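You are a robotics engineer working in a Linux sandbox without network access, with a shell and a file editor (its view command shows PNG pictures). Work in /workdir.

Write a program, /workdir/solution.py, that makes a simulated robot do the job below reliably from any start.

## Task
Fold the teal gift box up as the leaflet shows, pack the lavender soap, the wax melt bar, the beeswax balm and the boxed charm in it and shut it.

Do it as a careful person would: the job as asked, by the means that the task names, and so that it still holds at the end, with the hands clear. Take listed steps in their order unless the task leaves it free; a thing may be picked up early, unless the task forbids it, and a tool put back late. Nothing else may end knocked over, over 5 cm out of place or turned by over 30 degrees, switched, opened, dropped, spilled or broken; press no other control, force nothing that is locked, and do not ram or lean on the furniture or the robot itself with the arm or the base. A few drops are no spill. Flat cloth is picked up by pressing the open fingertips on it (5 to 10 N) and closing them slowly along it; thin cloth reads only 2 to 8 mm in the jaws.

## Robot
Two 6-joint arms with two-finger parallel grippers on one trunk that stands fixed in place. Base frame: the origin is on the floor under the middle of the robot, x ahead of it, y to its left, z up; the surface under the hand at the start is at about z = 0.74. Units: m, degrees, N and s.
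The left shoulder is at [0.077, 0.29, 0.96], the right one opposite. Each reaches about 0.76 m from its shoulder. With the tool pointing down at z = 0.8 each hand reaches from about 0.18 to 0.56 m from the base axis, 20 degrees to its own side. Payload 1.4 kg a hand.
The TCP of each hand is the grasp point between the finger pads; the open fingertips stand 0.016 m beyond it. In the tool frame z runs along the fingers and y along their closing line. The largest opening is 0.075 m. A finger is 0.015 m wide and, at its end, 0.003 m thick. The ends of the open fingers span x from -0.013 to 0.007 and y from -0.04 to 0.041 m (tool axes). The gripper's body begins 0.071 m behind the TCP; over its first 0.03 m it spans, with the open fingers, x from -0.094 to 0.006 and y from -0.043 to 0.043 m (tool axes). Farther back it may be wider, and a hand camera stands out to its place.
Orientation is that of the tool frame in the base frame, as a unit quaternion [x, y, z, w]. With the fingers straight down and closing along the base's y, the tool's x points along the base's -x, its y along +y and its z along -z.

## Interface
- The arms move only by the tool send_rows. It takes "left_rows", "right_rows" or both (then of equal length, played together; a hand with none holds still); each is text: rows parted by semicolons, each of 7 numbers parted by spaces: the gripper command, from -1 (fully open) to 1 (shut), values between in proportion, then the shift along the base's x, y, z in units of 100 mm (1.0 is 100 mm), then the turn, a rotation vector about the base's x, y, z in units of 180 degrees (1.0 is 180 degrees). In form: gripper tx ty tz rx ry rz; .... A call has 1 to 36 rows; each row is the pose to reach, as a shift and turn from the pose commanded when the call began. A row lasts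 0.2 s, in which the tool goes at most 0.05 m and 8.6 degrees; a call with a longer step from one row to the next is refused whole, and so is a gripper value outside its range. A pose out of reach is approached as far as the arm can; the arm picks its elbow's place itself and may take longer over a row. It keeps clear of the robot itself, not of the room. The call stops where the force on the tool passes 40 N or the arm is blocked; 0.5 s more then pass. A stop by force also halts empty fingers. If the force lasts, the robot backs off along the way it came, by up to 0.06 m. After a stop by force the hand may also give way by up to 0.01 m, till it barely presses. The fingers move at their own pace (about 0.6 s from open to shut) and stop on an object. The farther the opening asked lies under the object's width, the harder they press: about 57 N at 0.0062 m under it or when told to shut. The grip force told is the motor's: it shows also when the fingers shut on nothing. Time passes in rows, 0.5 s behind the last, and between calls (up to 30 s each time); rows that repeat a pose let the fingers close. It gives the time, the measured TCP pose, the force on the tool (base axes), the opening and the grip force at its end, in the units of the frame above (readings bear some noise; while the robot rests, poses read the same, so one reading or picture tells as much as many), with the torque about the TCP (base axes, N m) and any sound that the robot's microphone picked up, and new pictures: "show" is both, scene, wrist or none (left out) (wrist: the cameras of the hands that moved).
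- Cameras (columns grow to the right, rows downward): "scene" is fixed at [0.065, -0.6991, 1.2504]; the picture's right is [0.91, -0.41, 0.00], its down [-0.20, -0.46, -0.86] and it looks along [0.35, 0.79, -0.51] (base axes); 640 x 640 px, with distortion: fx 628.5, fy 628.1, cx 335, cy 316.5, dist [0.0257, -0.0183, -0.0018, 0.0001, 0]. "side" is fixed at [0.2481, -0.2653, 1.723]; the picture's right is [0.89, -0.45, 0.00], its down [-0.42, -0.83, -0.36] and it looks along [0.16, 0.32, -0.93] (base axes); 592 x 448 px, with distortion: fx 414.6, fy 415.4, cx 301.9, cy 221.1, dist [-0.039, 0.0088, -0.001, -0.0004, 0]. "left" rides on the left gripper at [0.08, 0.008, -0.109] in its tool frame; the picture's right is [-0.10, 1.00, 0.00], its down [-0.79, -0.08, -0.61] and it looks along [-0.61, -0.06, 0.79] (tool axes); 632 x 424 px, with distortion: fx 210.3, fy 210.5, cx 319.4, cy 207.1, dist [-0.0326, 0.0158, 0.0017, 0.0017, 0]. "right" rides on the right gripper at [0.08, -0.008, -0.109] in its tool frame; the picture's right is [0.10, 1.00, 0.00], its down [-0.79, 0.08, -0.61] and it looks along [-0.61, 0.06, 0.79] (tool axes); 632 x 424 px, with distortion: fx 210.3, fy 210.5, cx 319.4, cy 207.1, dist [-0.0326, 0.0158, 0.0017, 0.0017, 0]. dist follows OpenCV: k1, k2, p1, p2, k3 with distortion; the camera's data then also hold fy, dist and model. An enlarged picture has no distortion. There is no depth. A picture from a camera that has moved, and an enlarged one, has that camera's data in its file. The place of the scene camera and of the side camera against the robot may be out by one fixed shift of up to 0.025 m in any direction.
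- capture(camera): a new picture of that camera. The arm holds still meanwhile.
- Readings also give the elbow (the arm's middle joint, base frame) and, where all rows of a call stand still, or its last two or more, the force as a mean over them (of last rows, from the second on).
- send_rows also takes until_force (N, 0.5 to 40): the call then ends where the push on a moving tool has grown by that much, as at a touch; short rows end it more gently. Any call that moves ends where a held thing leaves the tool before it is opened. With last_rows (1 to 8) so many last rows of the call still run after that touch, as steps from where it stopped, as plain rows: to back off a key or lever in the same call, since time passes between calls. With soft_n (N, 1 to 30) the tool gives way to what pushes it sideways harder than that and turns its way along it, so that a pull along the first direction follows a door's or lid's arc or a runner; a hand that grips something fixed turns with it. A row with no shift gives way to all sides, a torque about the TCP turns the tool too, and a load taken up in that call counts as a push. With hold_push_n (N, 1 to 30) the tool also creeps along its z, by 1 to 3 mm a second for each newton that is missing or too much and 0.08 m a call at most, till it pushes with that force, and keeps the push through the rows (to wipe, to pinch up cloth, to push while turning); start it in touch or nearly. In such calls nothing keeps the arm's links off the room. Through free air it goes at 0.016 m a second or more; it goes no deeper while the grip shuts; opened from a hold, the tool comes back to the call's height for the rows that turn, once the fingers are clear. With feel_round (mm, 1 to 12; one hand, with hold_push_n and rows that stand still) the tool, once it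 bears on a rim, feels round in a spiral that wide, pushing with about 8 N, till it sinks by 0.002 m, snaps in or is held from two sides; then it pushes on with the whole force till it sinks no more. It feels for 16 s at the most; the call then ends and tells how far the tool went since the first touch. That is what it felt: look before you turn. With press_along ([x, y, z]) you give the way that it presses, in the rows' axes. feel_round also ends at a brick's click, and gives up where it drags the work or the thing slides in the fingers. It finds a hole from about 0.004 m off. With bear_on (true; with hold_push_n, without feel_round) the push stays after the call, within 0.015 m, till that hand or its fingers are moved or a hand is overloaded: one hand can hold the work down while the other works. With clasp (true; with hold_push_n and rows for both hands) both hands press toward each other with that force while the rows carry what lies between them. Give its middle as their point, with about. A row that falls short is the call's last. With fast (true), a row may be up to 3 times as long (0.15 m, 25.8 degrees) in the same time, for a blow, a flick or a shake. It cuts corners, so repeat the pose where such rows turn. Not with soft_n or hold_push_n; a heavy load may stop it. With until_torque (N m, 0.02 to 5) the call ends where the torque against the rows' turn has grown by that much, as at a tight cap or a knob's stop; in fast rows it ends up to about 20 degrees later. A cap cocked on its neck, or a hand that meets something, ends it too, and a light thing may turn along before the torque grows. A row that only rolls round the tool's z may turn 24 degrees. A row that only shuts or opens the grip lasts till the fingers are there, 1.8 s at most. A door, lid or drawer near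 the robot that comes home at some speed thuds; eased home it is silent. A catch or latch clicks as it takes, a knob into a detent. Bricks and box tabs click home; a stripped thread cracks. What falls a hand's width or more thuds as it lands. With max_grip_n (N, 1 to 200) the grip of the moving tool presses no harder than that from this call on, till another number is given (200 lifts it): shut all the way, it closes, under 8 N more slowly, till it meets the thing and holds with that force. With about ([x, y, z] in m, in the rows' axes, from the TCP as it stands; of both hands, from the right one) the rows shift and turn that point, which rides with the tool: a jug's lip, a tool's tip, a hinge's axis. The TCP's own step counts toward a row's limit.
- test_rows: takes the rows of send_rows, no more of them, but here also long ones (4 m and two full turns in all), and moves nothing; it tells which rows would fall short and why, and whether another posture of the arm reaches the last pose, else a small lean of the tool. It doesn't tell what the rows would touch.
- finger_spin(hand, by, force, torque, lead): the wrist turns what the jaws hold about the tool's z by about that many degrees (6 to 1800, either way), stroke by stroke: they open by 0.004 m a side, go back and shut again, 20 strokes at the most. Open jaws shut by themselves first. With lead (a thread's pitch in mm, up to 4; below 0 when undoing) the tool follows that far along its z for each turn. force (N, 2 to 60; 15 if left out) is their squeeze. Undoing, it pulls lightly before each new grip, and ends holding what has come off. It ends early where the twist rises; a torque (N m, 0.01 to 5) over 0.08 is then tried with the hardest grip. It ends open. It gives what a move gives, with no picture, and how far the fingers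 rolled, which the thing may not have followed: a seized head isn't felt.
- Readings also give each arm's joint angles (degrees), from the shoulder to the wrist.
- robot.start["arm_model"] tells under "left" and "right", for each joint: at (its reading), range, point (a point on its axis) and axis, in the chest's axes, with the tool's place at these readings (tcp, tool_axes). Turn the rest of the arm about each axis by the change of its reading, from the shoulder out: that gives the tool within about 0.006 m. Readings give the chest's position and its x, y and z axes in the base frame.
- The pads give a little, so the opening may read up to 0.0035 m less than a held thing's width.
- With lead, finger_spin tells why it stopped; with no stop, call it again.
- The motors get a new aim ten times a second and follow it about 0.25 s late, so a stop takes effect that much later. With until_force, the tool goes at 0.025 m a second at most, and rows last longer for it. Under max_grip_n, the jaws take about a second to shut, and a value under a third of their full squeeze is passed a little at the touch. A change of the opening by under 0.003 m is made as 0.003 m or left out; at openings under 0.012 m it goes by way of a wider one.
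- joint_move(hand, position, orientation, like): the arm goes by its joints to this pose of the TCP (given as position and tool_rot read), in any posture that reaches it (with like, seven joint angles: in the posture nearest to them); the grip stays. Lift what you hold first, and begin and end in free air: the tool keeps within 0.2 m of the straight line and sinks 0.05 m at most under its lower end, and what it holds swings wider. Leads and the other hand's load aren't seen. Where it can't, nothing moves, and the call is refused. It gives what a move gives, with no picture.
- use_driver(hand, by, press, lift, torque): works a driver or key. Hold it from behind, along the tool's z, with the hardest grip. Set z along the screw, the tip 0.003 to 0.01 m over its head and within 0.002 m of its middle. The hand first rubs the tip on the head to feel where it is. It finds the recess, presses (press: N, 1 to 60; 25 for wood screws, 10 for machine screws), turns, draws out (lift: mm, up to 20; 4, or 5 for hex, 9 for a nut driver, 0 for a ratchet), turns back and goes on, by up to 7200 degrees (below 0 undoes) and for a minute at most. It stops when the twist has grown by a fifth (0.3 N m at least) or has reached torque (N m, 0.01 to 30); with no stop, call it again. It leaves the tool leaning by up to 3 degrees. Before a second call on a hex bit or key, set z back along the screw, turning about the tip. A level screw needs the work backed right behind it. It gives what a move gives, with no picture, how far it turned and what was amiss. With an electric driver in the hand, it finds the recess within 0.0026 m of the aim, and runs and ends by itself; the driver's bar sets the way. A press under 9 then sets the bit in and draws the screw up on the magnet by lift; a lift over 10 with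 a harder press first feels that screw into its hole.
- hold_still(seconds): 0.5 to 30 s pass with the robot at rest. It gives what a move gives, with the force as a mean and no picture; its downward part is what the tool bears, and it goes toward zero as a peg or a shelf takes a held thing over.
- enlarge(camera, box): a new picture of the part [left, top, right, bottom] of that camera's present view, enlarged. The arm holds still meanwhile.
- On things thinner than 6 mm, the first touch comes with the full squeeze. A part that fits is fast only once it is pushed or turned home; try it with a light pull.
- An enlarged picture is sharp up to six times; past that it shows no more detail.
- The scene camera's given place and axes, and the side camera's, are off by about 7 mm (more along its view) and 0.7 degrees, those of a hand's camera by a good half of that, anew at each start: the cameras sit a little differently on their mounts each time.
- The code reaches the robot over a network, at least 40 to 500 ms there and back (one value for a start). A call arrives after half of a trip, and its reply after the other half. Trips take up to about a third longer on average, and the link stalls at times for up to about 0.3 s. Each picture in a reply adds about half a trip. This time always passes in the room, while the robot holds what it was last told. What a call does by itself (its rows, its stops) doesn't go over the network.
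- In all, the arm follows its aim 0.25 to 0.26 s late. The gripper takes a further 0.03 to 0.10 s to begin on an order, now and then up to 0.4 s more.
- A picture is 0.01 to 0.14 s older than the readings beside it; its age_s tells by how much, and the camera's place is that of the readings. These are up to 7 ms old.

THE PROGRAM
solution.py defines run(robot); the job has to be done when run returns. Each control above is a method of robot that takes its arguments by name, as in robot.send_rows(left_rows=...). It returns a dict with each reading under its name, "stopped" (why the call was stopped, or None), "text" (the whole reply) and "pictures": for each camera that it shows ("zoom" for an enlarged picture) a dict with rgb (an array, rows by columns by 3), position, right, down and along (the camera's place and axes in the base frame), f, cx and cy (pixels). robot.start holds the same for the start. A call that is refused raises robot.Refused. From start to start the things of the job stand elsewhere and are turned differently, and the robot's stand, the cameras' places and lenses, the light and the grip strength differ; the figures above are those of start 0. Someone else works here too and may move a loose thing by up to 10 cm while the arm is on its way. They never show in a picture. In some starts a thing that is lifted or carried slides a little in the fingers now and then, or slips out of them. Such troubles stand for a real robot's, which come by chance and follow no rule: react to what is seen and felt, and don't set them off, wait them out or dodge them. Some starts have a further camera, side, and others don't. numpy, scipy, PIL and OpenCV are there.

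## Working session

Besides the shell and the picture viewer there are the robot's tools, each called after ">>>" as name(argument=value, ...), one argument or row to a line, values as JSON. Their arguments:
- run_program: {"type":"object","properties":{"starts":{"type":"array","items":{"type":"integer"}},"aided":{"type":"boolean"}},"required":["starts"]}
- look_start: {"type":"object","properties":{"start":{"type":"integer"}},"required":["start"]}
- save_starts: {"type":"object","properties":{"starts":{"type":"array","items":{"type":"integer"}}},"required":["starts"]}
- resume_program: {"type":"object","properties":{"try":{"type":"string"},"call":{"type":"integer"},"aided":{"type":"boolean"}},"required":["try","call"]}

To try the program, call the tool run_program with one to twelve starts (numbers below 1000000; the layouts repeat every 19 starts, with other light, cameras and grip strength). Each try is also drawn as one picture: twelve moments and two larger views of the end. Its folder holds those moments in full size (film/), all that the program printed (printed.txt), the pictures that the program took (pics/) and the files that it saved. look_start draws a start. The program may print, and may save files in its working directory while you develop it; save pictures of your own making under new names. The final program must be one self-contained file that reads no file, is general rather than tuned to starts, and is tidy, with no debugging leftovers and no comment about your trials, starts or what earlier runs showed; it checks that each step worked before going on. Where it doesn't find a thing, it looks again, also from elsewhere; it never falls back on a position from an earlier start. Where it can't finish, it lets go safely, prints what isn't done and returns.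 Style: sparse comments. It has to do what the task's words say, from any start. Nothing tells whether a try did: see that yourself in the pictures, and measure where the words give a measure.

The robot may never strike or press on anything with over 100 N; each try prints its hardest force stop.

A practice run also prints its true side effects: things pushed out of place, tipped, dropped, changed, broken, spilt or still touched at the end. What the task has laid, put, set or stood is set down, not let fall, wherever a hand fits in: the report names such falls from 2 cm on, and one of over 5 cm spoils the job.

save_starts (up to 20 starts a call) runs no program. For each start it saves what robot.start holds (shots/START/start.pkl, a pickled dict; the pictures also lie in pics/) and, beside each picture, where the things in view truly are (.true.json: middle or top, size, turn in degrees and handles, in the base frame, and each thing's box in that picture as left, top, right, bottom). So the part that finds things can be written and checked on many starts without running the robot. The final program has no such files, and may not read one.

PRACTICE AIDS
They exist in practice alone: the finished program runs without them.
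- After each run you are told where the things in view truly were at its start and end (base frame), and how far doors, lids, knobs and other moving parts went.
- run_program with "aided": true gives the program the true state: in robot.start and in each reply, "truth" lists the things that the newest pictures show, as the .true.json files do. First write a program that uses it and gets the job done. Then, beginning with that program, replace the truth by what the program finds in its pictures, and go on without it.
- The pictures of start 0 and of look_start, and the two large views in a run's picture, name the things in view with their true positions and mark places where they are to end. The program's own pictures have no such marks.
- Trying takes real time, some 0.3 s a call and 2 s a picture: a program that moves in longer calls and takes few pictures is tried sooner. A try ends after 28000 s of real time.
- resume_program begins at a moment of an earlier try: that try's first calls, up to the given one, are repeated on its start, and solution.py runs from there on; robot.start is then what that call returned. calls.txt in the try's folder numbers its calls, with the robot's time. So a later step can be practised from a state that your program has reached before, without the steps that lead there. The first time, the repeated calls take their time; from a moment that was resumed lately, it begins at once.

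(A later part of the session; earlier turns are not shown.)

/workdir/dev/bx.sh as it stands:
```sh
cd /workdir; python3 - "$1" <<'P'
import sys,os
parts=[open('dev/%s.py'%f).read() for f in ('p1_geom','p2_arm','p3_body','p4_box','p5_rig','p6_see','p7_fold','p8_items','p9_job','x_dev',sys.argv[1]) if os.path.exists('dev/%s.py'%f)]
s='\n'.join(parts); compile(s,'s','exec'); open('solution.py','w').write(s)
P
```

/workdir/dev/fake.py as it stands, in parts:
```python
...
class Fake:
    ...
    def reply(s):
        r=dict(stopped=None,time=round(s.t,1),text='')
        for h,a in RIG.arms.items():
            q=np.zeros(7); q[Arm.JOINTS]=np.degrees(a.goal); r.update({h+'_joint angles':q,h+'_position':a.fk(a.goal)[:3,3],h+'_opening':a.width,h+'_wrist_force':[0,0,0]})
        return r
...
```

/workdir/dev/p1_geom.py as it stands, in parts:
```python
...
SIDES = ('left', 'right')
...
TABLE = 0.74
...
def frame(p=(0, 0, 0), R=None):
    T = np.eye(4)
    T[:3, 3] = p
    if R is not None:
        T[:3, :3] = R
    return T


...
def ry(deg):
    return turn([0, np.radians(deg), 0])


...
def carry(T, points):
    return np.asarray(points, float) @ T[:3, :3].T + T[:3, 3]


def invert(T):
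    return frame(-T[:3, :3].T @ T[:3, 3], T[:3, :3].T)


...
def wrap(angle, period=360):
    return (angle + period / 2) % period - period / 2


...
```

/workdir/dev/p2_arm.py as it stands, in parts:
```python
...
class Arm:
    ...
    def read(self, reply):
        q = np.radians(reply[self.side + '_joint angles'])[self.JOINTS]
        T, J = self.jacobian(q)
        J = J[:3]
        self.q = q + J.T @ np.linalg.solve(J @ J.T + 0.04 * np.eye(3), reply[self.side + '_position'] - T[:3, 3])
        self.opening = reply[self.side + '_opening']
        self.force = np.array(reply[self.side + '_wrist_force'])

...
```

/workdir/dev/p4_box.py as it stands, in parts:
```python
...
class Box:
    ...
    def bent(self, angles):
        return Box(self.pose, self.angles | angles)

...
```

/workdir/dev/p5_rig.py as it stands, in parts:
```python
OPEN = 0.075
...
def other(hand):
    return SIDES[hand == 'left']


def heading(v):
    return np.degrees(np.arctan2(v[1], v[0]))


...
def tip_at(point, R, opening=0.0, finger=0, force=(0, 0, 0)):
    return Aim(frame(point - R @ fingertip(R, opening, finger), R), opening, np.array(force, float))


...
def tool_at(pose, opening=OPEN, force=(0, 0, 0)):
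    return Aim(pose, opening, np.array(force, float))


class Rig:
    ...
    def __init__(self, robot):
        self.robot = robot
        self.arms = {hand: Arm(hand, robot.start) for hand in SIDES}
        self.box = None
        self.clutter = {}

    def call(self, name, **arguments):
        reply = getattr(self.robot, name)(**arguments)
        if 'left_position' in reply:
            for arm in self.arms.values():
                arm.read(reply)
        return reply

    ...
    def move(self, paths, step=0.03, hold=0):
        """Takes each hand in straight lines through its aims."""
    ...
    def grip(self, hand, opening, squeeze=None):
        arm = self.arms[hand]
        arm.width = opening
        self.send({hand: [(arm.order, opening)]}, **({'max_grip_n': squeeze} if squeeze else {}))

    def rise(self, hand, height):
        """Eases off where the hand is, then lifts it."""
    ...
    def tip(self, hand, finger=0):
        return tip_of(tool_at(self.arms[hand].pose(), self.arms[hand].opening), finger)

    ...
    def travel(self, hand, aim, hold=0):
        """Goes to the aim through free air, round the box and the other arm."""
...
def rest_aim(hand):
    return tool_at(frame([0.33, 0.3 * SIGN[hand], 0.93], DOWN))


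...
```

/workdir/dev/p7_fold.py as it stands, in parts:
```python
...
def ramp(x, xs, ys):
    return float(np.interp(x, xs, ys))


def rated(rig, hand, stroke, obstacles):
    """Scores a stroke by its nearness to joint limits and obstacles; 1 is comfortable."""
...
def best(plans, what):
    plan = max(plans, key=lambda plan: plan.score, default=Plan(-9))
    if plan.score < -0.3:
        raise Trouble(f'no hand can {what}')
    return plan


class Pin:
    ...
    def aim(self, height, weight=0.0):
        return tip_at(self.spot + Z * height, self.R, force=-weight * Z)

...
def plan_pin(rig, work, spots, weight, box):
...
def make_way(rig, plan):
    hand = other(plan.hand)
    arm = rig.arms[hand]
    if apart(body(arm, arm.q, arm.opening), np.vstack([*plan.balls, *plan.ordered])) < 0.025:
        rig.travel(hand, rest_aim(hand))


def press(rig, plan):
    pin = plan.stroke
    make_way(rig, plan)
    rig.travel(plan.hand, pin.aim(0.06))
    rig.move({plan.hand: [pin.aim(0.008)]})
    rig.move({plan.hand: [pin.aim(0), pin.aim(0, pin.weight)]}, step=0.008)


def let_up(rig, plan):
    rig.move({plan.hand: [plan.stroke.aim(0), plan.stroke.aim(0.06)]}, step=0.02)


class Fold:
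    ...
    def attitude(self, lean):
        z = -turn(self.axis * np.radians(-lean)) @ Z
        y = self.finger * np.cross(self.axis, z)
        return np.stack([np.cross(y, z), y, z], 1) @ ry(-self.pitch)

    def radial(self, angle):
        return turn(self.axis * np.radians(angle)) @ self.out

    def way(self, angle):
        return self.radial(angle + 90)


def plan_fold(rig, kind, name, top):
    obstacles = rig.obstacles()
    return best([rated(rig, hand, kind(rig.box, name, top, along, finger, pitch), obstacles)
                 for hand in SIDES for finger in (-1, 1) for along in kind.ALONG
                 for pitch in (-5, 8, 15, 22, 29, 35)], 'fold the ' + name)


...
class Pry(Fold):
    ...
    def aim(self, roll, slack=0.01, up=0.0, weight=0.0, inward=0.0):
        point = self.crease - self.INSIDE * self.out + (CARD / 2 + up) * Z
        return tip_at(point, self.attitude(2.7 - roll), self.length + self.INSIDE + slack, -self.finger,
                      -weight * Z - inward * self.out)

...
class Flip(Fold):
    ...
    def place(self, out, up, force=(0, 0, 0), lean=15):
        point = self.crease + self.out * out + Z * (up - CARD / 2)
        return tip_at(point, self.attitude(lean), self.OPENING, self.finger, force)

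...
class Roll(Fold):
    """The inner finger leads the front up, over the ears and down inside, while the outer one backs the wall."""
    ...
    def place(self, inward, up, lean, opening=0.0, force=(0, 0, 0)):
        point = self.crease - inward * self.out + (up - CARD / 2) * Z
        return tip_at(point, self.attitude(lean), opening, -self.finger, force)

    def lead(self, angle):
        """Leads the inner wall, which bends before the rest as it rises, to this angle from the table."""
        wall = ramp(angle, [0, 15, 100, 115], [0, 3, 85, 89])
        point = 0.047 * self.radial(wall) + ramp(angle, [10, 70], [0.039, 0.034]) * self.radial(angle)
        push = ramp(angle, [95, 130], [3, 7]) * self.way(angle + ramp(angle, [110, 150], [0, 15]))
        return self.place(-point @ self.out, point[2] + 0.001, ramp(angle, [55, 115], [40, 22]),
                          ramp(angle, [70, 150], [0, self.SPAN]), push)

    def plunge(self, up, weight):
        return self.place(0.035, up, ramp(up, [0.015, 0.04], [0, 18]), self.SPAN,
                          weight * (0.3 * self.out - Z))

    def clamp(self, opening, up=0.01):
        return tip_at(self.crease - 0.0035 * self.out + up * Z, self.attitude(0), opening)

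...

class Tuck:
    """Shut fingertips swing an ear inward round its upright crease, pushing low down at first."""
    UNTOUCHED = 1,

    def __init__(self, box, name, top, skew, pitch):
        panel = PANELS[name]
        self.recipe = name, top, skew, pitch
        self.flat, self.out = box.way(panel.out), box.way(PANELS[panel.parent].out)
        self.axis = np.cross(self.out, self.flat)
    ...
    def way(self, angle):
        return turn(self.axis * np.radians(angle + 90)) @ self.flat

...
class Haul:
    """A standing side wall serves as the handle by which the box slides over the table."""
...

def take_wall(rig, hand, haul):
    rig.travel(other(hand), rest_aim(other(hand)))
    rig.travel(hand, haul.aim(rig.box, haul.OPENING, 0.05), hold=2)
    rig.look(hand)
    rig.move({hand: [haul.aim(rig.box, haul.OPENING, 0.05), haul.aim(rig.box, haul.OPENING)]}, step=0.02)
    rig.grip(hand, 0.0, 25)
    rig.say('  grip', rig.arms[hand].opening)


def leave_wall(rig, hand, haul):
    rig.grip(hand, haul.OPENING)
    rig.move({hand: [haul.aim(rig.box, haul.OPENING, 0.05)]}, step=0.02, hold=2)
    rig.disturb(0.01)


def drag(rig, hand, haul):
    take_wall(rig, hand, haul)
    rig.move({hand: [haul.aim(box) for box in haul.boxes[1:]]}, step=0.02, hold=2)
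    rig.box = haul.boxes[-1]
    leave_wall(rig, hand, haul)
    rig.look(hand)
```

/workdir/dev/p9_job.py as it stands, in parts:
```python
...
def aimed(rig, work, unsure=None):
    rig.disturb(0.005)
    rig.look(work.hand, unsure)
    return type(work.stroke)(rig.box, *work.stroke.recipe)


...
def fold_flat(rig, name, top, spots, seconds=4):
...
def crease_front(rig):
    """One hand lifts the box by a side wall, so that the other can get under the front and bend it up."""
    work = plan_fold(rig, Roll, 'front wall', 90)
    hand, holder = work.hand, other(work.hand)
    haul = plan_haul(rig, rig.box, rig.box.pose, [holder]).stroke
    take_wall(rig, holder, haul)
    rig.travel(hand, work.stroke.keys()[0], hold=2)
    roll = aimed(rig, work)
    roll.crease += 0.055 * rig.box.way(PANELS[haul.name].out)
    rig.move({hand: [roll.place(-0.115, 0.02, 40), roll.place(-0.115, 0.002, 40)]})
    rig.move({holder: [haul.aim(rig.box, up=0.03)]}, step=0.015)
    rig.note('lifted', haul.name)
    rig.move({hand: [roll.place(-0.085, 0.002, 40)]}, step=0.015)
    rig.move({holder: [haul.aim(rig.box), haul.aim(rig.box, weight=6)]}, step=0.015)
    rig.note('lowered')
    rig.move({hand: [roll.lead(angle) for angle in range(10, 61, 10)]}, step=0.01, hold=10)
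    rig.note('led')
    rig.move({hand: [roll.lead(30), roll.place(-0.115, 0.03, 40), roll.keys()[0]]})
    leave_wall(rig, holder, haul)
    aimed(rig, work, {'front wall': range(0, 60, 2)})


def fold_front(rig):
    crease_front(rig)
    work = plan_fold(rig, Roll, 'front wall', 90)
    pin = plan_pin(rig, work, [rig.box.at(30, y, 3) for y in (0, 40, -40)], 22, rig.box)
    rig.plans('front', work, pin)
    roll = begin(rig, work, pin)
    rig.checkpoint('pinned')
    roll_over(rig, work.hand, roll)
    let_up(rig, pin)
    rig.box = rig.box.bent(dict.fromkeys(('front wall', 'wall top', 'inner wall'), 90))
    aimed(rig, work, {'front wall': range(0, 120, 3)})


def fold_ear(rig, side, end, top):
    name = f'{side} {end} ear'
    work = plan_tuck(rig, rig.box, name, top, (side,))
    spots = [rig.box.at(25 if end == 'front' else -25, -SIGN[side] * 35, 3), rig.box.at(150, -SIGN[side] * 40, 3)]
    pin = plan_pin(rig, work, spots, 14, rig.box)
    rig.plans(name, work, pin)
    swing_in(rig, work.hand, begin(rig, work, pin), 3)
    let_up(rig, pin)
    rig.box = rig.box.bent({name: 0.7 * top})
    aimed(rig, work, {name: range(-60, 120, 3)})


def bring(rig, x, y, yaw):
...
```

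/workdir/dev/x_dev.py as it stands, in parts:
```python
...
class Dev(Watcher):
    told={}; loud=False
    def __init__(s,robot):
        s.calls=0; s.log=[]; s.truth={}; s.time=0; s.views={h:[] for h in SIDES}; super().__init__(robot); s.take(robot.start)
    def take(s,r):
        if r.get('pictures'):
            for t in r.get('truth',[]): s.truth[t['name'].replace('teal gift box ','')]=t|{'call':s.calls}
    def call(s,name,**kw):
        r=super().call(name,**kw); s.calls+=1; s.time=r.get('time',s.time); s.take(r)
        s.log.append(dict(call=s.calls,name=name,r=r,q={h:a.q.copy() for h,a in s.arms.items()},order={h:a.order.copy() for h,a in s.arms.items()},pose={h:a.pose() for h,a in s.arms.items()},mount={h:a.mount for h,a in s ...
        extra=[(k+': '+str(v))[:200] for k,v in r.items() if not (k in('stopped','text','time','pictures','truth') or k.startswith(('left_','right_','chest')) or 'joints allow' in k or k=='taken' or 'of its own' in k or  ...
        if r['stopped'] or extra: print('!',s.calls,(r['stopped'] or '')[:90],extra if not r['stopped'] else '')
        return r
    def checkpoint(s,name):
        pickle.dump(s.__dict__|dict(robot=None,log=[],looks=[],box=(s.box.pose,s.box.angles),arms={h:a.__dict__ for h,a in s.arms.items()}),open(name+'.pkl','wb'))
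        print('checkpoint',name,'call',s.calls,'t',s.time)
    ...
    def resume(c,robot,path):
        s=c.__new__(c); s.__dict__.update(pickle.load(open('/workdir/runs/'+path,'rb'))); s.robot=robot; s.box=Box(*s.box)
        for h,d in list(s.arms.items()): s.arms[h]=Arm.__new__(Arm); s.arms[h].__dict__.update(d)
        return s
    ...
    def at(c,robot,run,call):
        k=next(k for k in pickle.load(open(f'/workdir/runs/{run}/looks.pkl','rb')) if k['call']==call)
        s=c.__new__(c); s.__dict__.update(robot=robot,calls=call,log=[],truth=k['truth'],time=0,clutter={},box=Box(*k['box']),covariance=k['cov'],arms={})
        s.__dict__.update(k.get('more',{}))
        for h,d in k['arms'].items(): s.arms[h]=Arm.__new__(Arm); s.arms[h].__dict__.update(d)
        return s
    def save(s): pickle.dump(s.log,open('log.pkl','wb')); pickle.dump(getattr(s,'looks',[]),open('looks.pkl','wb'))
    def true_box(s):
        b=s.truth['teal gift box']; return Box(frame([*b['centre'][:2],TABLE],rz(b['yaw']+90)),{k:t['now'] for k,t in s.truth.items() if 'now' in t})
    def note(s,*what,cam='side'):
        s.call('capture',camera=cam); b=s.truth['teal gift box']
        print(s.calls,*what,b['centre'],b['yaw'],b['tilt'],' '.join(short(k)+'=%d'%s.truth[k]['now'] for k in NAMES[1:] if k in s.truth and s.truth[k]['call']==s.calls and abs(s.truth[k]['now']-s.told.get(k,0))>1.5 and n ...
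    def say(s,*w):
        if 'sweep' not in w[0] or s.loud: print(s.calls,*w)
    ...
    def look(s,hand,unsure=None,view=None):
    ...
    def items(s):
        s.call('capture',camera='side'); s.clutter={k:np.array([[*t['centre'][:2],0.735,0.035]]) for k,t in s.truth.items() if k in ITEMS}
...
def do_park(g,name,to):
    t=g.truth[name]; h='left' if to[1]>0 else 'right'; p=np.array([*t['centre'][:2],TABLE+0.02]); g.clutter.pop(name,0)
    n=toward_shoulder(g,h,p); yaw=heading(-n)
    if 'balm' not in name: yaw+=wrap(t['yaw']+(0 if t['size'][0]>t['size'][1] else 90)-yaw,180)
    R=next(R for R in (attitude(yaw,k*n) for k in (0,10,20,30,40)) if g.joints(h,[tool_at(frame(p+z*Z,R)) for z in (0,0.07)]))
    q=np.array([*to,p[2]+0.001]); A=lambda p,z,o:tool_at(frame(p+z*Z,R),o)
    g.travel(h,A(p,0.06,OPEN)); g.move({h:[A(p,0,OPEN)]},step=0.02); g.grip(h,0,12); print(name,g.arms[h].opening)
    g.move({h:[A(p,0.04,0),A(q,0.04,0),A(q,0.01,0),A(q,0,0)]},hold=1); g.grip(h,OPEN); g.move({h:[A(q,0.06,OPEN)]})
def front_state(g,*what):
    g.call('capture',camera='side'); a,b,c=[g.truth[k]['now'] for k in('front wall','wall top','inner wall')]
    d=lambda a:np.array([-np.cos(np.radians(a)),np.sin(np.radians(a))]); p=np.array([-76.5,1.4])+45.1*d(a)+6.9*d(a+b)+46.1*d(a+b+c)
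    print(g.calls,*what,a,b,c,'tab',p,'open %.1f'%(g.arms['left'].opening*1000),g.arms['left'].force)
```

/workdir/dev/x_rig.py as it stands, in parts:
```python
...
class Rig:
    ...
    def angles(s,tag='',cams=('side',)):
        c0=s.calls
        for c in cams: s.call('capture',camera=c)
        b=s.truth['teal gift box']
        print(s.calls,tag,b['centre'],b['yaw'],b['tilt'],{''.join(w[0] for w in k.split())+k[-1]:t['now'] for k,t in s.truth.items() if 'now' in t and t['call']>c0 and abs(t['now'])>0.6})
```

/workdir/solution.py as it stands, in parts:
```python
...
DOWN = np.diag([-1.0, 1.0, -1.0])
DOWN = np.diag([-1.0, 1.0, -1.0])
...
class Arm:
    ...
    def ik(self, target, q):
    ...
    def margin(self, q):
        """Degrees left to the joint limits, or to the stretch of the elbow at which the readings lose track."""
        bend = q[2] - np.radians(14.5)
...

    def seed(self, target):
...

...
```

>>> resume_program(
  try="053_start6",
  call=298,
  aided=true,
)

```text
start 6: the program ran to its end; ended at 639 s after 45 calls; force stops 0; side effects: gw box is still touched; gw box front is still touched; gw box inner is still touched; picture: runs/056_start6/film.png
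truly, at the start (base frame, m): teal gift box middle [0.386, -0.015, 0.741], turned -100.0 degrees; lavender soap middle [0.34, 0.211, 0.749], turned -44.0 degrees; teal gift box inside top [0.388, -0.015, 0.743], turned -100.0 degrees; wax melt bar middle [0.445, 0.23, 0.748], turned -3.0 degrees; beeswax balm middle [0.358, -0.214, 0.749], turned -13.0 degrees; boxed charm middle [0.567, -0.224, 0.748], turned -34.0 degrees; teal gift box right front ear middle [0.267, -0.11, 0.741], turned to -0.0 degrees (shut 90.0, open 0.0); teal gift box left front ear middle [0.305, 0.115, 0.741], turned to -0.0 degrees (shut 90.0, open 0.0); teal gift box right side middle [0.367, -0.127, 0.741], turned to 0.0 degrees (shut 90.0, open 0.0); teal gift box left side middle [0.406, 0.098, 0.741], turned to 0.0 degrees (shut 90.0, open 0.0); teal gift box front wall middle [0.288, 0.002, 0.741], turned to -0.0 degrees (shut 90.0, open 0.0); teal gift box wall top middle [0.263, 0.006, 0.741], turned to -0.0 degrees (shut 90.0, open 0.0); teal gift box inner wall middle [0.238, 0.011, 0.741], turned to -0.0 degrees (shut 90.0, open 0.0); teal gift box right back ear middle [0.464, -0.144, 0.741], turned to 0.0 degrees (shut 90.0, open 0.0); teal gift box left back ear middle [0.503, 0.081, 0.741], turned to 0.0 degrees (shut 90.0, open 0.0); teal gift box back wall middle [0.484, -0.032, 0.741], turned to -0.0 degrees (shut 90.0, open 0.0)
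truly, at the end (base frame, m): teal gift box middle [0.39, -0.004, 0.741], turned 179.0 degrees; lavender soap middle [0.365, 0.234, 0.749], turned -23.0 degrees; teal gift box inside top [0.39, -0.006, 0.743], turned 179.0 degrees; wax melt bar middle [0.445, 0.23, 0.748], turned -3.0 degrees; beeswax balm middle [0.332, -0.419, 0.749], turned -14.0 degrees; boxed charm middle [0.449, -0.42, 0.748], turned -34.0 degrees; teal gift box inner wall middle [0.391, 0.066, 0.765], turned to 99.2 degrees (shut 90.0, open 0.0); teal gift box front wall middle [0.391, 0.072, 0.764], turned to 90.6 degrees (shut 90.0, open 0.0); teal gift box wall top middle [0.391, 0.068, 0.787], turned to 81.3 degrees (shut 90.0, open 0.0); teal gift box right front ear middle [0.328, 0.07, 0.764], turned to 90.0 degrees (shut 90.0, open 0.0); teal gift box back wall middle [0.388, -0.104, 0.742], turned to 0.0 degrees (shut 90.0, open 0.0); teal gift box right back ear middle [0.322, -0.078, 0.764], turned to 85.8 degrees (shut 90.0, open 0.0); teal gift box left back ear middle [0.454, -0.08, 0.764], turned to 86.5 degrees (shut 90.0, open 0.0); teal gift box right side middle [0.298, -0.003, 0.764], turned to 90.2 degrees (shut 90.0, open 0.0); teal gift box left side middle [0.481, -0.006, 0.764], turned to 90.2 degrees (shut 90.0, open 0.0); teal gift box lid middle [0.386, -0.198, 0.742], turned to -0.0 degrees (shut 90.0, open 0.0)
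truly, parts that move: teal gift box right front ear turns from 90 (shut) to 0 (open) degrees: -0 at the start, -0 to 90 on the way, 90 at the end; teal gift box left front ear turns from 90 (shut) to 0 (open) degrees: -0 at the start, -0 to -0 on the way, -0 at the end; teal gift box right side turns from 90 (shut) to 0 (open) degrees: 0 at the start, 0 to 90.2 on the way, 90.2 at the end; teal gift box left side turns from 90 (shut) to 0 (open) degrees: 0 at the start, 0 to 90.2 on the way, 90.2 at the end; teal gift box front wall turns from 90 (shut) to 0 (open) degrees: -0 at the start, -0 to 90.6 on the way, 90.6 at the end; teal gift box wall top turns from 90 (shut) to 0 (open) degrees: -0 at the start, -0 to 82.9 on the way, 81.3 at the end; teal gift box inner wall turns from 90 (shut) to 0 (open) degrees: -0 at the start, -0 to 109.6 on the way, 99.2 at the end; teal gift box right back ear turns from 90 (shut) to 0 (open) degrees: 0 at the start, 0 to 85.8 on the way, 85.8 at the end
302 lean -3 90.5 72.3 107.9 tab [-70.08   2.44] open 8.9 [-4.5  4.5  7.1]
304 lean -6 90.6 75.4 104.9 tab [-70.06   2.07] open 9.6 [-5.   5.9  7.3]
! 305  ['heard: click, click']
306 lean -9 90.6 79.3 101.2 tab [-70.12   1.62] open 11.2 [-5.6  7.9  7.1]
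308 lean -12 90.6 80.4 100.2 tab [-70.18   1.49] open 12.5 [-4.3  8.5  7.3]
310 lean -15 90.6 81.9 98.7 tab [-70.15   1.31] open 14.5 [-4.9  8.5  6.1]
312 open 89.4 81.3 97.6 tab [-68.8    1.53] open 30.0 [ 3.6 -2.4 -0.4]
314 wait 89.4 81.3 97.6 tab [-68.8    1.53] open 30.0 [ 3.4 -2.6 -0.6]
316 sq10 89.8 81.9 98.6 tab [-70.07   1.4 ] open 9.2 [ 3.7 -3.2 -0.1]
318 lean 6 89.5 81.5 98.2 tab [-69.43   1.48] open 10.6 [ 3.1 -4.1  4. ]
320 lean 12 89.4 81.3 97.7 tab [-68.88   1.53] open 14.2 [ 3.1 -5.8  3.7]
322 lean 18 89.4 81.3 97.7 tab [-68.88   1.53] open 18.5 [ 2.9 -6.2  2.6]
325 lean 6 89.4 82.9 97.4 tab [-69.89   1.32] open 10.2 [-0.4 -2.1  4.1]
327 lean 12 89.3 81.6 97.3 tab [-68.79   1.51] open 12.9 [ 5.5 -8.4  3.6]
329 lean 18 89.3 80.9 98.1 tab [-68.88   1.59] open 16.8 [ 4.3 -8.5  3.8]
331 open 89.4 80.9 98.1 tab [-68.88   1.58] open 30.0 [-2.8  2.2  0.6]
333 sq10 89.6 81.2 99.3 tab [-70.08   1.5 ] open 9.2 [-1.2  2.3 -0.1]
335 lean -3 90.5 81.2 99.3 tab [-70.08   1.4 ] open 9.6 [-3.9  3.7  6.6]
337 lean -6 90.5 81.2 99.3 tab [-70.08   1.4 ] open 10.2 [-4.   4.6  7.2]
339 lean -9 90.6 81.3 99.2 tab [-70.08   1.38] open 11.9 [-3.4  4.5  6.1]
341 lean -12 90.6 81.3 99.2 tab [-70.08   1.38] open 13.9 [-3.   5.9  6.3]
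343 lean -15 90.6 81.3 99.2 tab [-70.08   1.38] open 15.8 [-3.4  5.4  7. ]
```

```bash
cd /workdir/dev; python3 - <<'P'
s=open('p7_fold.py').read()
a=s.index("    def clamp(self, opening, up=0.01):"); b=s.index("class Tuck:")
s=s[:a]+'''    def clamp(self, opening, up=0.012, lean=0, weight=0):
        return tip_at(self.crease - 0.0035 * self.out + up * Z, self.attitude(lean), opening, force=-weight * Z)

    def keys(self):
        return [self.place(-0.11, 0.06, 20), self.place(-0.11, 0, 40), *map(self.lead, (10, 60, 110, 150, 180)),
                self.plunge(0.04, 10), self.clamp(0, lean=-15, weight=6), self.clamp(0.03, 0.07)]


def roll_over(rig, hand, roll):
    """Leads the front up, over the ears and down, and tells whether the fingers got astride the double wall."""
    rig.move({hand: [roll.place(-0.11, 0.001, 40), roll.place(-0.09, 0.001, 40)]}, step=0.008)
    rig.move({hand: [roll.lead(angle) for angle in range(10, 181, 10)]}, step=0.008)
    for weight in (5, 10, 16):
        rig.move({hand: [roll.plunge(0.04, weight + 3), roll.plunge(0.025, weight)]}, step=0.005)
        rig.say('plunge', weight, carry(invert(rig.box.pose), rig.tip(hand, -roll.finger)) * 1000)
        if rig.tip(hand, -roll.finger)[2] < TABLE + 0.028:
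            rig.move({hand: [roll.plunge(0.014, 1), roll.clamp(0.02)]}, step=0.005)
            return True
    return False


def click_home(rig, hand, roll):
    """Squeezes the double wall and rolls the hand inward, which draws the tabs down into their slots."""
    rig.clicks = 0
    for squeeze, lean in ((35, -12), (50, -16)):
        rig.grip(hand, 0.0, squeeze)
        rig.say('squeezed', rig.arms[hand].opening)
        rig.move({hand: [roll.clamp(0, lean=lean * share, weight=6) for share in (0.25, 0.5, 0.75, 1)]}, hold=3)
        rig.move({hand: [roll.clamp(0.025)]})
        if rig.clicks >= 2:
            break
    rig.move({hand: [roll.clamp(0.03, 0.07)]}, hold=2)
    return rig.clicks >= 2


'''+s[b:]
open('p7_fold.py','w').write(s)
s=open('p5_rig.py').read()
s=s.replace("        self.clutter = {}\n","        self.clutter = {}\n        self.clicks = 0\n")
s=s.replace("        if 'left_position' in reply:\n","        self.clicks += str(reply.get('heard', '')).count('click')\n        if 'left_position' in reply:\n")
open('p5_rig.py','w').write(s)
s=open('p9_job.py').read()
a=s.index("    roll_over(rig, work.hand, roll)\n"); b=s.index("def fold_ear")
s=s[:a]+'''    locked = roll_over(rig, work.hand, roll) and click_home(rig, work.hand, roll)
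    let_up(rig, pin)
    rig.box = rig.box.bent(LOCKED)
    aimed(rig, work)


'''+s[b:]
s="\nLOCKED = {'front wall': 89.5, 'wall top': 81, 'inner wall': 98} \\\n    | {f'{side} {name}': 90 for side in SIDES for name in ('side', 'front ear')}\n\n"+s
open('p9_job.py','w').write(s)
s=open('x_dev.py').read()
s=s.replace("told={}; loud=False","told={}; loud=False; clicks=0")
open('x_dev.py','w').write(s)
P
cat > e14.py <<'P'
def run(robot):
    g=Dev.resume(robot,'051_start6/pinned.pkl')
    try:
        roll=Roll(g.box,'front wall',90,0,1,8); h='left'
        print(roll_over(g,h,roll), click_home(g,h,roll)); front_state(g)
        g.rise('right',0.06); g.box=g.box.bent(LOCKED); g.look('left'); g.checkpoint('front')
        g.travel('right',rest_aim('right')); g.items()
        do_park(g,'lavender soap',(0.33,0.42)); do_park(g,'wax melt bar',(0.45,0.42)); g.items()
        bring(g,0.39,0.10,-90); g.checkpoint('C')
        fold_flat(g,'lid flap',172,[(195,0),(180,30),(180,-30)]); g.checkpoint('flap')
    finally: g.save()
P
sh bx.sh e14
```

```text
(no output)
```

>>> resume_program(
  try="051_start6",
  call=277,
  aided=true,
)

```text
start 6: the program ran to its end; ended at 720 s after 79 calls; force stops 0; side effects: none; picture: runs/057_start6/film.png
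truly, at the start (base frame, m): teal gift box middle [0.386, -0.015, 0.741], turned -100.0 degrees; lavender soap middle [0.34, 0.211, 0.749], turned -44.0 degrees; teal gift box inside top [0.388, -0.015, 0.743], turned -100.0 degrees; wax melt bar middle [0.445, 0.23, 0.748], turned -3.0 degrees; beeswax balm middle [0.358, -0.214, 0.749], turned -13.0 degrees; boxed charm middle [0.567, -0.224, 0.748], turned -34.0 degrees; teal gift box right front ear middle [0.267, -0.11, 0.741], turned to -0.0 degrees (shut 90.0, open 0.0); teal gift box left front ear middle [0.305, 0.115, 0.741], turned to -0.0 degrees (shut 90.0, open 0.0); teal gift box right side middle [0.367, -0.127, 0.741], turned to 0.0 degrees (shut 90.0, open 0.0); teal gift box left side middle [0.406, 0.098, 0.741], turned to 0.0 degrees (shut 90.0, open 0.0); teal gift box front wall middle [0.288, 0.002, 0.741], turned to -0.0 degrees (shut 90.0, open 0.0); teal gift box wall top middle [0.263, 0.006, 0.741], turned to -0.0 degrees (shut 90.0, open 0.0); teal gift box inner wall middle [0.238, 0.011, 0.741], turned to -0.0 degrees (shut 90.0, open 0.0); teal gift box right back ear middle [0.464, -0.144, 0.741], turned to 0.0 degrees (shut 90.0, open 0.0); teal gift box left back ear middle [0.503, 0.081, 0.741], turned to 0.0 degrees (shut 90.0, open 0.0); teal gift box back wall middle [0.484, -0.032, 0.741], turned to -0.0 degrees (shut 90.0, open 0.0)
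truly, at the end (base frame, m): teal gift box middle [0.389, 0.108, 0.742], turned -180.0 degrees; lavender soap middle [0.331, 0.411, 0.749], turned -23.0 degrees; teal gift box inside top [0.389, 0.107, 0.743], turned -180.0 degrees; wax melt bar middle [0.455, 0.414, 0.748], turned -3.0 degrees; beeswax balm middle [0.332, -0.419, 0.749], turned -14.0 degrees; boxed charm middle [0.449, -0.42, 0.748], turned -34.0 degrees; teal gift box lid flap middle [0.389, -0.152, 0.759], turned to 103.5 degrees (shut 90.0, open 0.0); teal gift box right lid wing middle [0.305, -0.088, 0.758], turned to 100.2 degrees (shut 90.0, open 0.0); teal gift box lid middle [0.389, -0.085, 0.741], turned to 0.0 degrees (shut 90.0, open 0.0); teal gift box back wall middle [0.389, 0.009, 0.742], turned to -0.1 degrees (shut 90.0, open 0.0); teal gift box right back ear middle [0.323, 0.033, 0.764], turned to 85.6 degrees (shut 90.0, open 0.0); teal gift box left lid wing middle [0.473, -0.088, 0.758], turned to 100.6 degrees (shut 90.0, open 0.0); teal gift box left back ear middle [0.455, 0.034, 0.764], turned to 86.4 degrees (shut 90.0, open 0.0); teal gift box right side middle [0.297, 0.108, 0.764], turned to 90.0 degrees (shut 90.0, open 0.0); teal gift box left side middle [0.48, 0.109, 0.764], turned to 90.0 degrees (shut 90.0, open 0.0); teal gift box inner wall middle [0.389, 0.178, 0.765], turned to 97.8 degrees (shut 90.0, open 0.0)
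truly, parts that move: teal gift box right front ear turns from 90 (shut) to 0 (open) degrees: -0 at the start, -0 to 92.5 on the way, 89.6 at the end; teal gift box left front ear turns from 90 (shut) to 0 (open) degrees: -0 at the start, -0 to 92.5 on the way, 89.6 at the end; teal gift box right side turns from 90 (shut) to 0 (open) degrees: 0 at the start, 0 to 90.1 on the way, 90 at the end; teal gift box left side turns from 90 (shut) to 0 (open) degrees: 0 at the start, 0 to 90 on the way, 90 at the end; teal gift box front wall turns from 90 (shut) to 0 (open) degrees: -0 at the start, -0 to 90.7 on the way, 89.4 at the end; teal gift box wall top turns from 90 (shut) to 0 (open) degrees: -0 at the start, -0 to 97.2 on the way, 81.2 at the end; teal gift box inner wall turns from 90 (shut) to 0 (open) degrees: -0 at the start, -0 to 109.3 on the way, 97.8 at the end; teal gift box right back ear turns from 90 (shut) to 0 (open) degrees: 0 at the start, 0 to 85.8 on the way, 85.6 at the end
280 plunge 5 [-40.62  -0.1   22.06]
282 squeezed 0.0188
285 squeezed 0.0086
! 286  ['heard: click, click']
True True
289 89.4 81.2 97.8 tab [-68.88   1.54] open 31.0 [-0.6  0.  -1.1]
291  look l 45/47 [4 3 0] 
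checkpoint front call 291 t 597.5
lavender soap 0.0439
wax melt bar 0.0356
306 haul left right side 1.0
309  look l 93/100 [4 2 0] 
311   grip 0.0023
315  look l 85/92 [6 1 1] 
checkpoint C call 315 t 642.0
315 pry lid flap right 1.0 (0, -1, 8)
318  look r 239/243 [1 6 0] 
326   rolled 0.0512
327   rolled 0.0383
331  look r 199/202 [0 4 0] lfp=12/10~3
lid flap right 1.0 (0, -1, 8) pin 0.71 21 [180. -30.] [ 0.19 -0.28 -0.94]
337  look r 195/196 [1 6 0] 
356  look r 288/290 [2 4 0] lfp=96/104~1
checkpoint flap call 356 t 720.0
```

```bash
cd /workdir/dev; python3 - <<'P'
s=open('p7_fold.py').read()
s=s.replace("def clamp(self, opening, up=0.012,","def clamp(self, opening, up=0.008,").replace("((35, -12), (50, -16))","((45, -12), (55, -16))")
s=s.replace("    rig.travel(other(hand), rest_aim(other(hand)))\n    rig.travel(hand, haul.aim(rig.box, haul.OPENING, 0.05), hold=2)","    rig.travel(hand, haul.aim(rig.box, haul.OPENING, 0.05), hold=2)")
s=s.replace("def take_wall(rig, hand, haul):","def take_wall(rig, hand, haul, squeeze=25):").replace("rig.grip(hand, 0.0, 25)","rig.grip(hand, 0.0, squeeze)")
s=s.replace("def drag(rig, hand, haul):\n","def drag(rig, hand, haul):\n    rig.travel(other(hand), rest_aim(other(hand)))\n")
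s+='''

class Swing(Fold):
    """Shut fingers behind the lid's far end lead the back wall up and the lid over."""
    ALONG = 0,
    RADIUS = 0.125

    def lead(self, angle, force=0.0, back=0.0):
        """The angle is the lid's, from the table."""
        wall = ramp(angle, [0, 100, 110], [0, 88, 90])
        point = self.crease + 0.045 * self.radial(wall) + self.RADIUS * self.radial(angle)
        return tip_at(point - (back + 0.003) * self.way(angle), self.attitude(ramp(angle, [60, 170], [40, 5])),
                      force=force * self.way(angle))

    def clear(self, angle):
        return self.lead(angle, back=0.035)

    def keys(self):
        return [self.lead(angle) for angle in np.linspace(20, self.top, 5)]
'''
open('p7_fold.py','w').write(s)
s=open('p9_job.py').read()
s=s.replace("    take_wall(rig, holder, haul)\n","    rig.travel(hand, rest_aim(hand))\n    take_wall(rig, holder, haul)\n")
open('p9_job.py','w').write(s)
P
cat >> x_dev.py <<'P'
SLOTS={'wax melt bar':(-29,38),'lavender soap':(28,38),'boxed charm':(-29,-36),'beeswax balm':(27,-36)}
def do_pack(g,name):
    t=g.truth[name]; p=np.array([*t['centre'][:2],TABLE+0.02]); h='left' if p[1]>0 else 'right'; g.clutter.pop(name,0)
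    yaw=0 if 'balm' in name else wrap(t['yaw'],180); w=t['size'][1]
    A=lambda p,z,o,yaw:tool_at(frame(p+z*Z,attitude(yaw)),o)
    g.travel(other(h),rest_aim(other(h)))
    g.travel(h,A(p,0.06,OPEN,yaw)); g.move({h:[A(p,0,OPEN,yaw)]},step=0.02); g.grip(h,0,12); print(name,g.arms[h].opening)
    g.move({h:[A(p,0.08,0,yaw)]}); q=g.box.at(*SLOTS[name],23.5); y=wrap(heading(g.box.way(Y)),180)
    g.travel(h,A(q,0.07,0,y),hold=2); g.move({h:[A(q,0.01,0,y),A(q,0,0,y)]},hold=2,step=0.015); g.grip(h,w+0.006); g.move({h:[A(q,0.07,w+0.006,y)]},step=0.02)
    g.call('capture',camera='side'); print('  ',carry(invert(g.true_box().pose),g.truth[name]['centre'])*1000,g.truth[name]['yaw'])
P
cat > e14.py <<'P'
def run(robot):
    g=Dev.resume(robot,'057_start6/flap.pkl')
    try:
        g.box=g.box.bent({'lid flap':103})
        boxes=[g.box.bent({'back wall':a,'lid':0.12*a}) for a in np.linspace(0,42,7)]
        work=best([rated(g,'right',Haul(boxes,f'{sd} lid wing',0.025,f,lean*g.box.way(X)),np.empty((0,4))) for sd in SIDES for f in (-1,1) for lean in (0,10,20)],'lift')
        pin=plan_pin(g,work,[g.box.at(x,0,3) for x in (0,-20,20)],14,g.box); haul=work.stroke
        print(work.score,haul.name,haul.finger,haul.lean,pin.score)
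        g.travel('right',rest_aim('right')); press(g,pin); take_wall(g,'right',haul,10)
        g.move({'right':[haul.aim(b) for b in boxes[1:]]},step=0.02,hold=10); g.note('lifted')
        g.move({'right':[haul.aim(boxes[4])]}); g.box=boxes[4]; leave_wall(g,'right',haul); g.note('left')
        g.look('right',{'back wall':range(0,60,2)})
        work=plan_fold(g,Swing,'back wall',100); sw=work.stroke; print(work.hand,work.score,sw.recipe)
        a0=g.box.angles['back wall']+g.box.angles['lid']
        A=sw.lead(a0,back=0.015); out=A._replace(pose=frame(0.04*sw.out)@A.pose)
        g.travel('right',out); g.move({'right':[A]+[sw.lead(a,1) for a in np.linspace(a0,102,8)]},step=0.02,hold=15); g.note('up',cam='scene')
        g.move({'right':[sw.lead(a) for a in (85,70,55,45)]},step=0.02,hold=2); g.box=g.box.bent({'back wall':53,'lid':5}); g.note('back',cam='scene')
        g.travel('right',rest_aim('right')); let_up(g,pin); g.look('left',{'back wall':range(0,90,2)}); g.checkpoint('raised')
        g.items()
        for n in SLOTS: do_pack(g,n)
        g.travel('right',rest_aim('right')); g.checkpoint('packed')
    finally: g.save()
P
sh bx.sh e14
```

```text
(no output)
```

>>> resume_program(
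  try="057_start6",
  call=356,
  aided=true,
)

```text
start 6: the program crashed; ended at 815 s after 49 calls; force stops 0; side effects: gw charm is still touched; picture: runs/058_start6/film.png
truly, at the start (base frame, m): teal gift box middle [0.386, -0.015, 0.741], turned -100.0 degrees; lavender soap middle [0.34, 0.211, 0.749], turned -44.0 degrees; teal gift box inside top [0.388, -0.015, 0.743], turned -100.0 degrees; wax melt bar middle [0.445, 0.23, 0.748], turned -3.0 degrees; beeswax balm middle [0.358, -0.214, 0.749], turned -13.0 degrees; boxed charm middle [0.567, -0.224, 0.748], turned -34.0 degrees; teal gift box right front ear middle [0.267, -0.11, 0.741], turned to -0.0 degrees (shut 90.0, open 0.0); teal gift box left front ear middle [0.305, 0.115, 0.741], turned to -0.0 degrees (shut 90.0, open 0.0); teal gift box right side middle [0.367, -0.127, 0.741], turned to 0.0 degrees (shut 90.0, open 0.0); teal gift box left side middle [0.406, 0.098, 0.741], turned to 0.0 degrees (shut 90.0, open 0.0); teal gift box front wall middle [0.288, 0.002, 0.741], turned to -0.0 degrees (shut 90.0, open 0.0); teal gift box wall top middle [0.263, 0.006, 0.741], turned to -0.0 degrees (shut 90.0, open 0.0); teal gift box inner wall middle [0.238, 0.011, 0.741], turned to -0.0 degrees (shut 90.0, open 0.0); teal gift box right back ear middle [0.464, -0.144, 0.741], turned to 0.0 degrees (shut 90.0, open 0.0); teal gift box left back ear middle [0.503, 0.081, 0.741], turned to 0.0 degrees (shut 90.0, open 0.0); teal gift box back wall middle [0.484, -0.032, 0.741], turned to -0.0 degrees (shut 90.0, open 0.0)
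truly, at the end (base frame, m): teal gift box middle [0.388, 0.108, 0.741], turned 180.0 degrees; lavender soap middle [0.421, 0.075, 0.752], turned -1.0 degrees; teal gift box inside top [0.388, 0.106, 0.743], turned 180.0 degrees; wax melt bar middle [0.524, 0.377, 0.748], turned -4.0 degrees; beeswax balm middle [0.332, -0.419, 0.749], turned -14.0 degrees; boxed charm middle [0.453, -0.424, 0.829], turned -35.0 degrees; teal gift box wall top middle [0.389, 0.181, 0.787], turned to 81.2 degrees (shut 90.0, open 0.0); teal gift box front wall middle [0.389, 0.184, 0.764], turned to 89.4 degrees (shut 90.0, open 0.0); teal gift box inner wall middle [0.389, 0.177, 0.765], turned to 97.8 degrees (shut 90.0, open 0.0); teal gift box right side middle [0.297, 0.108, 0.764], turned to 90.0 degrees (shut 90.0, open 0.0); teal gift box left side middle [0.48, 0.107, 0.764], turned to 90.0 degrees (shut 90.0, open 0.0); teal gift box right back ear middle [0.322, 0.033, 0.764], turned to 86.1 degrees (shut 90.0, open 0.0); teal gift box left back ear middle [0.454, 0.033, 0.764], turned to 86.8 degrees (shut 90.0, open 0.0); teal gift box back wall middle [0.388, 0.014, 0.757], turned to 41.7 degrees (shut 90.0, open 0.0); teal gift box lid flap middle [0.388, -0.094, 0.878], turned to 103.4 degrees (shut 90.0, open 0.0); teal gift box right lid wing middle [0.304, -0.046, 0.834], turned to 100.2 degrees (shut 90.0, open 0.0)
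truly, parts that move: teal gift box right front ear turns from 90 (shut) to 0 (open) degrees: -0 at the start, -0 to 92.5 on the way, 89.6 at the end; teal gift box left front ear turns from 90 (shut) to 0 (open) degrees: -0 at the start, -0 to 92.5 on the way, 89.6 at the end; teal gift box right side turns from 90 (shut) to 0 (open) degrees: 0 at the start, 0 to 90.1 on the way, 90 at the end; teal gift box left side turns from 90 (shut) to 0 (open) degrees: 0 at the start, 0 to 90 on the way, 90 at the end; teal gift box front wall turns from 90 (shut) to 0 (open) degrees: -0 at the start, -0 to 90.7 on the way, 89.4 at the end; teal gift box wall top turns from 90 (shut) to 0 (open) degrees: -0 at the start, -0 to 97.2 on the way, 81.2 at the end; teal gift box inner wall turns from 90 (shut) to 0 (open) degrees: -0 at the start, -0 to 109.3 on the way, 97.8 at the end; teal gift box right back ear turns from 90 (shut) to 0 (open) degrees: 0 at the start, 0 to 86.1 on the way, 86.1 at the end
0.9333333333333333 left lid wing 1 [  0.02 -10.     0.  ] 0.9604798234621517
362  look r 195/201 [2 5 0] 
364   grip 0.0026
366 lifted [0.388, 0.108, 0.741] 180.0 0 fwl=89 wtp=81 iwl=97 ld=4 lfp=103 lse=90 lfer=89 llwg=98 rse=90 rfer=89
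370 left [0.388, 0.108, 0.741] 180.0 0 bwl=8 lber=86 rber=85
371  look r 238/244 [6 3 0] bwl=6/9~2
right 1.0 ('back wall', 100, 0, -1, 8)
374 up [0.388, 0.108, 0.741] 180.0 0 bwl=90 ld=11
376 back [0.388, 0.108, 0.741] 180.0 0 bwl=44 ld=0
379  look l 94/103 [3 2 0] bwl=36/42~3 ld=6/0~3 llwg=99/91~4
checkpoint raised call 379 t 767.8
wax melt bar 0.0
   [-269.  136.    8.] -4.0
lavender soap 0.0439
   [33. 33. 12.] -1.0
boxed charm 0.0356
Traceback (most recent call last):
  File "solution.py", line 1514, in run
    for n in SLOTS: do_pack(g,n)
                    ~~~~~~~^^^^^
  File "solution.py", line 1492, in do_pack
    g.travel(h,A(q,0.07,0,y),hold=2); g.move({h:[A(q,0.01,0,y),A(q,0,0,y)]},hold=2,step=0.015); g.grip(h,w+0.006); g.move({h:[A(q,0.07,w+0.006,y)]},step=0.02)
    ~~~~~~~~^^^^^^^^^^^^^^^^^^^^^^^^
  File "solution.py", line 484, in travel
    raise Trouble(f'the {hand} hand cannot reach there')
<run_path>.Trouble: the right hand cannot reach there
```

```bash
cd /workdir; cat > dev/t5.py <<'P'
import sys,pickle; sys.path.insert(0,'/workdir')
from solution import *
g=Dev.resume(None,'058_start6/raised.pkl')
a=g.arms['right']; print(np.degrees(a.limits).T, a.shift, np.degrees(a.offset))
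for z in (0.76,0.83,0.9):
  print('z',z)
  for x in (0.3,0.35,0.4,0.45,0.5,0.55):
    row=[]
    for y in (-0.45,-0.3,-0.15,0,0.05,0.1,0.15,0.2):
        T=frame([x,y,z],DOWN); q=a.ik(T,a.seed(T))
        if q is None: row.append('  --  '); continue
        m=np.minimum(q-a.limits[:,0],a.limits[:,1]-q); row.append('%4.0f/%d'%(a.margin(q),m.argmin()))
    print(x,*row)
P
python3 dev/t5.py
```

```text
[[-148.  -88.    2.  -88.    2. -118.]
 [ 173.  118.  175.   88.  178.  118.]] [-0.01  0.    0.  ] [-0.65  0.6  -1.18 -1.43 -1.18 -0.54]
z 0.76
0.3   47/2   42/2   47/2   45/3   38/3   29/3   -4/3   --  
0.35   46/3   46/2   46/3   39/3   31/3   11/3   --     --  
0.4   44/3   44/3   44/3   30/3   13/3   --     --     --  
0.45   37/3   41/3   37/3    4/3   --     --     --     --  
0.5   23/3   31/3   23/3   --     --     --     --     --  
0.55   --    -21/3   --     --     --     --     --     --  
z 0.83
0.3   43/3   45/3   43/3   33/3   27/3   18/3   --     --  
0.35   39/3   42/3   39/3   27/3   19/3   -2/3   --     --  
0.4   33/3   37/3   33/3   19/3    1/3   --     --     --  
0.45   25/3   30/3   25/3   --     --     --     --     --  
0.5   12/3   19/3   12/3   --     --     --     --     --  
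0.55   --     --     --     --     --     --     --     --  
z 0.9
0.3   27/3   29/3   27/3   19/3   13/3    2/3   --     --  
0.35   24/3   27/3   24/3   13/3    4/3   --     --     --  
0.4   19/3   23/3   19/3    3/3   --     --     --     --  
0.45   11/3   16/3   11/3   --     --     --     --     --  
0.5   --      4/3   --     --     --     --     --     --  
0.55   --     --     --     --     --     --     --     --  
```

```bash
cd /workdir/dev; python3 - <<'P'
s=open('x_dev.py').read()
a=s.index("SLOTS={")
s=s[:a]+'''SLOTS={'wax melt bar':(-30,-37),'lavender soap':(-27,38),'boxed charm':(30,38),'beeswax balm':(27,-37)}
def do_pack(g,name):
    h='left' if g.truth[name]['centre'][1]>0 else 'right'; g.clutter.pop(name,0)
    g.travel(other(h),rest_aim(other(h)))
    for k in range(2):
        t=g.truth[name]; p=np.array([*t['centre'][:2],TABLE+0.02])
        yaw=0 if 'balm' in name else wrap(t['yaw'],180); w=t['size'][1]
        A=lambda p,z,o,yaw:tool_at(frame(p+z*Z,attitude(yaw)@ry(-12)),o)
        g.travel(h,A(p,0.06,OPEN,yaw),hold=2); g.call('capture',camera=h)
    g.move({h:[A(p,0,OPEN,yaw)]},step=0.02); g.grip(h,0,12); print(name,g.arms[h].opening)
    g.move({h:[A(p,0.08,0,yaw)]}); q=g.box.at(*SLOTS[name],23.5); y=wrap(heading(g.box.way(Y)),180)
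    g.travel(h,A(q,0.07,0,y),hold=2); g.move({h:[A(q,0.01,0,y),A(q,0,0,y)]},hold=2,step=0.015); g.grip(h,w+0.006); g.move({h:[A(q,0.07,w+0.006,y)]},step=0.02)
    g.call('capture',camera=h); print('  ',carry(invert(g.true_box().pose),g.truth[name]['centre'])*1000,g.truth[name]['yaw'])
'''
open('x_dev.py','w').write(s)
P
cat > e14.py <<'P'
def run(robot):
    g=Dev.resume(robot,'058_start6/raised.pkl')
    try:
        g.box=g.box.bent({'back wall':42,'lid':0,'left lid wing':100})
        bring(g,0.38,0.02,-90); g.items()
        for n in SLOTS: do_pack(g,n)
        g.travel('right',rest_aim('right')); g.checkpoint('packed')
    finally: g.save()
P
sh bx.sh e14
```

```text
(no output)
```

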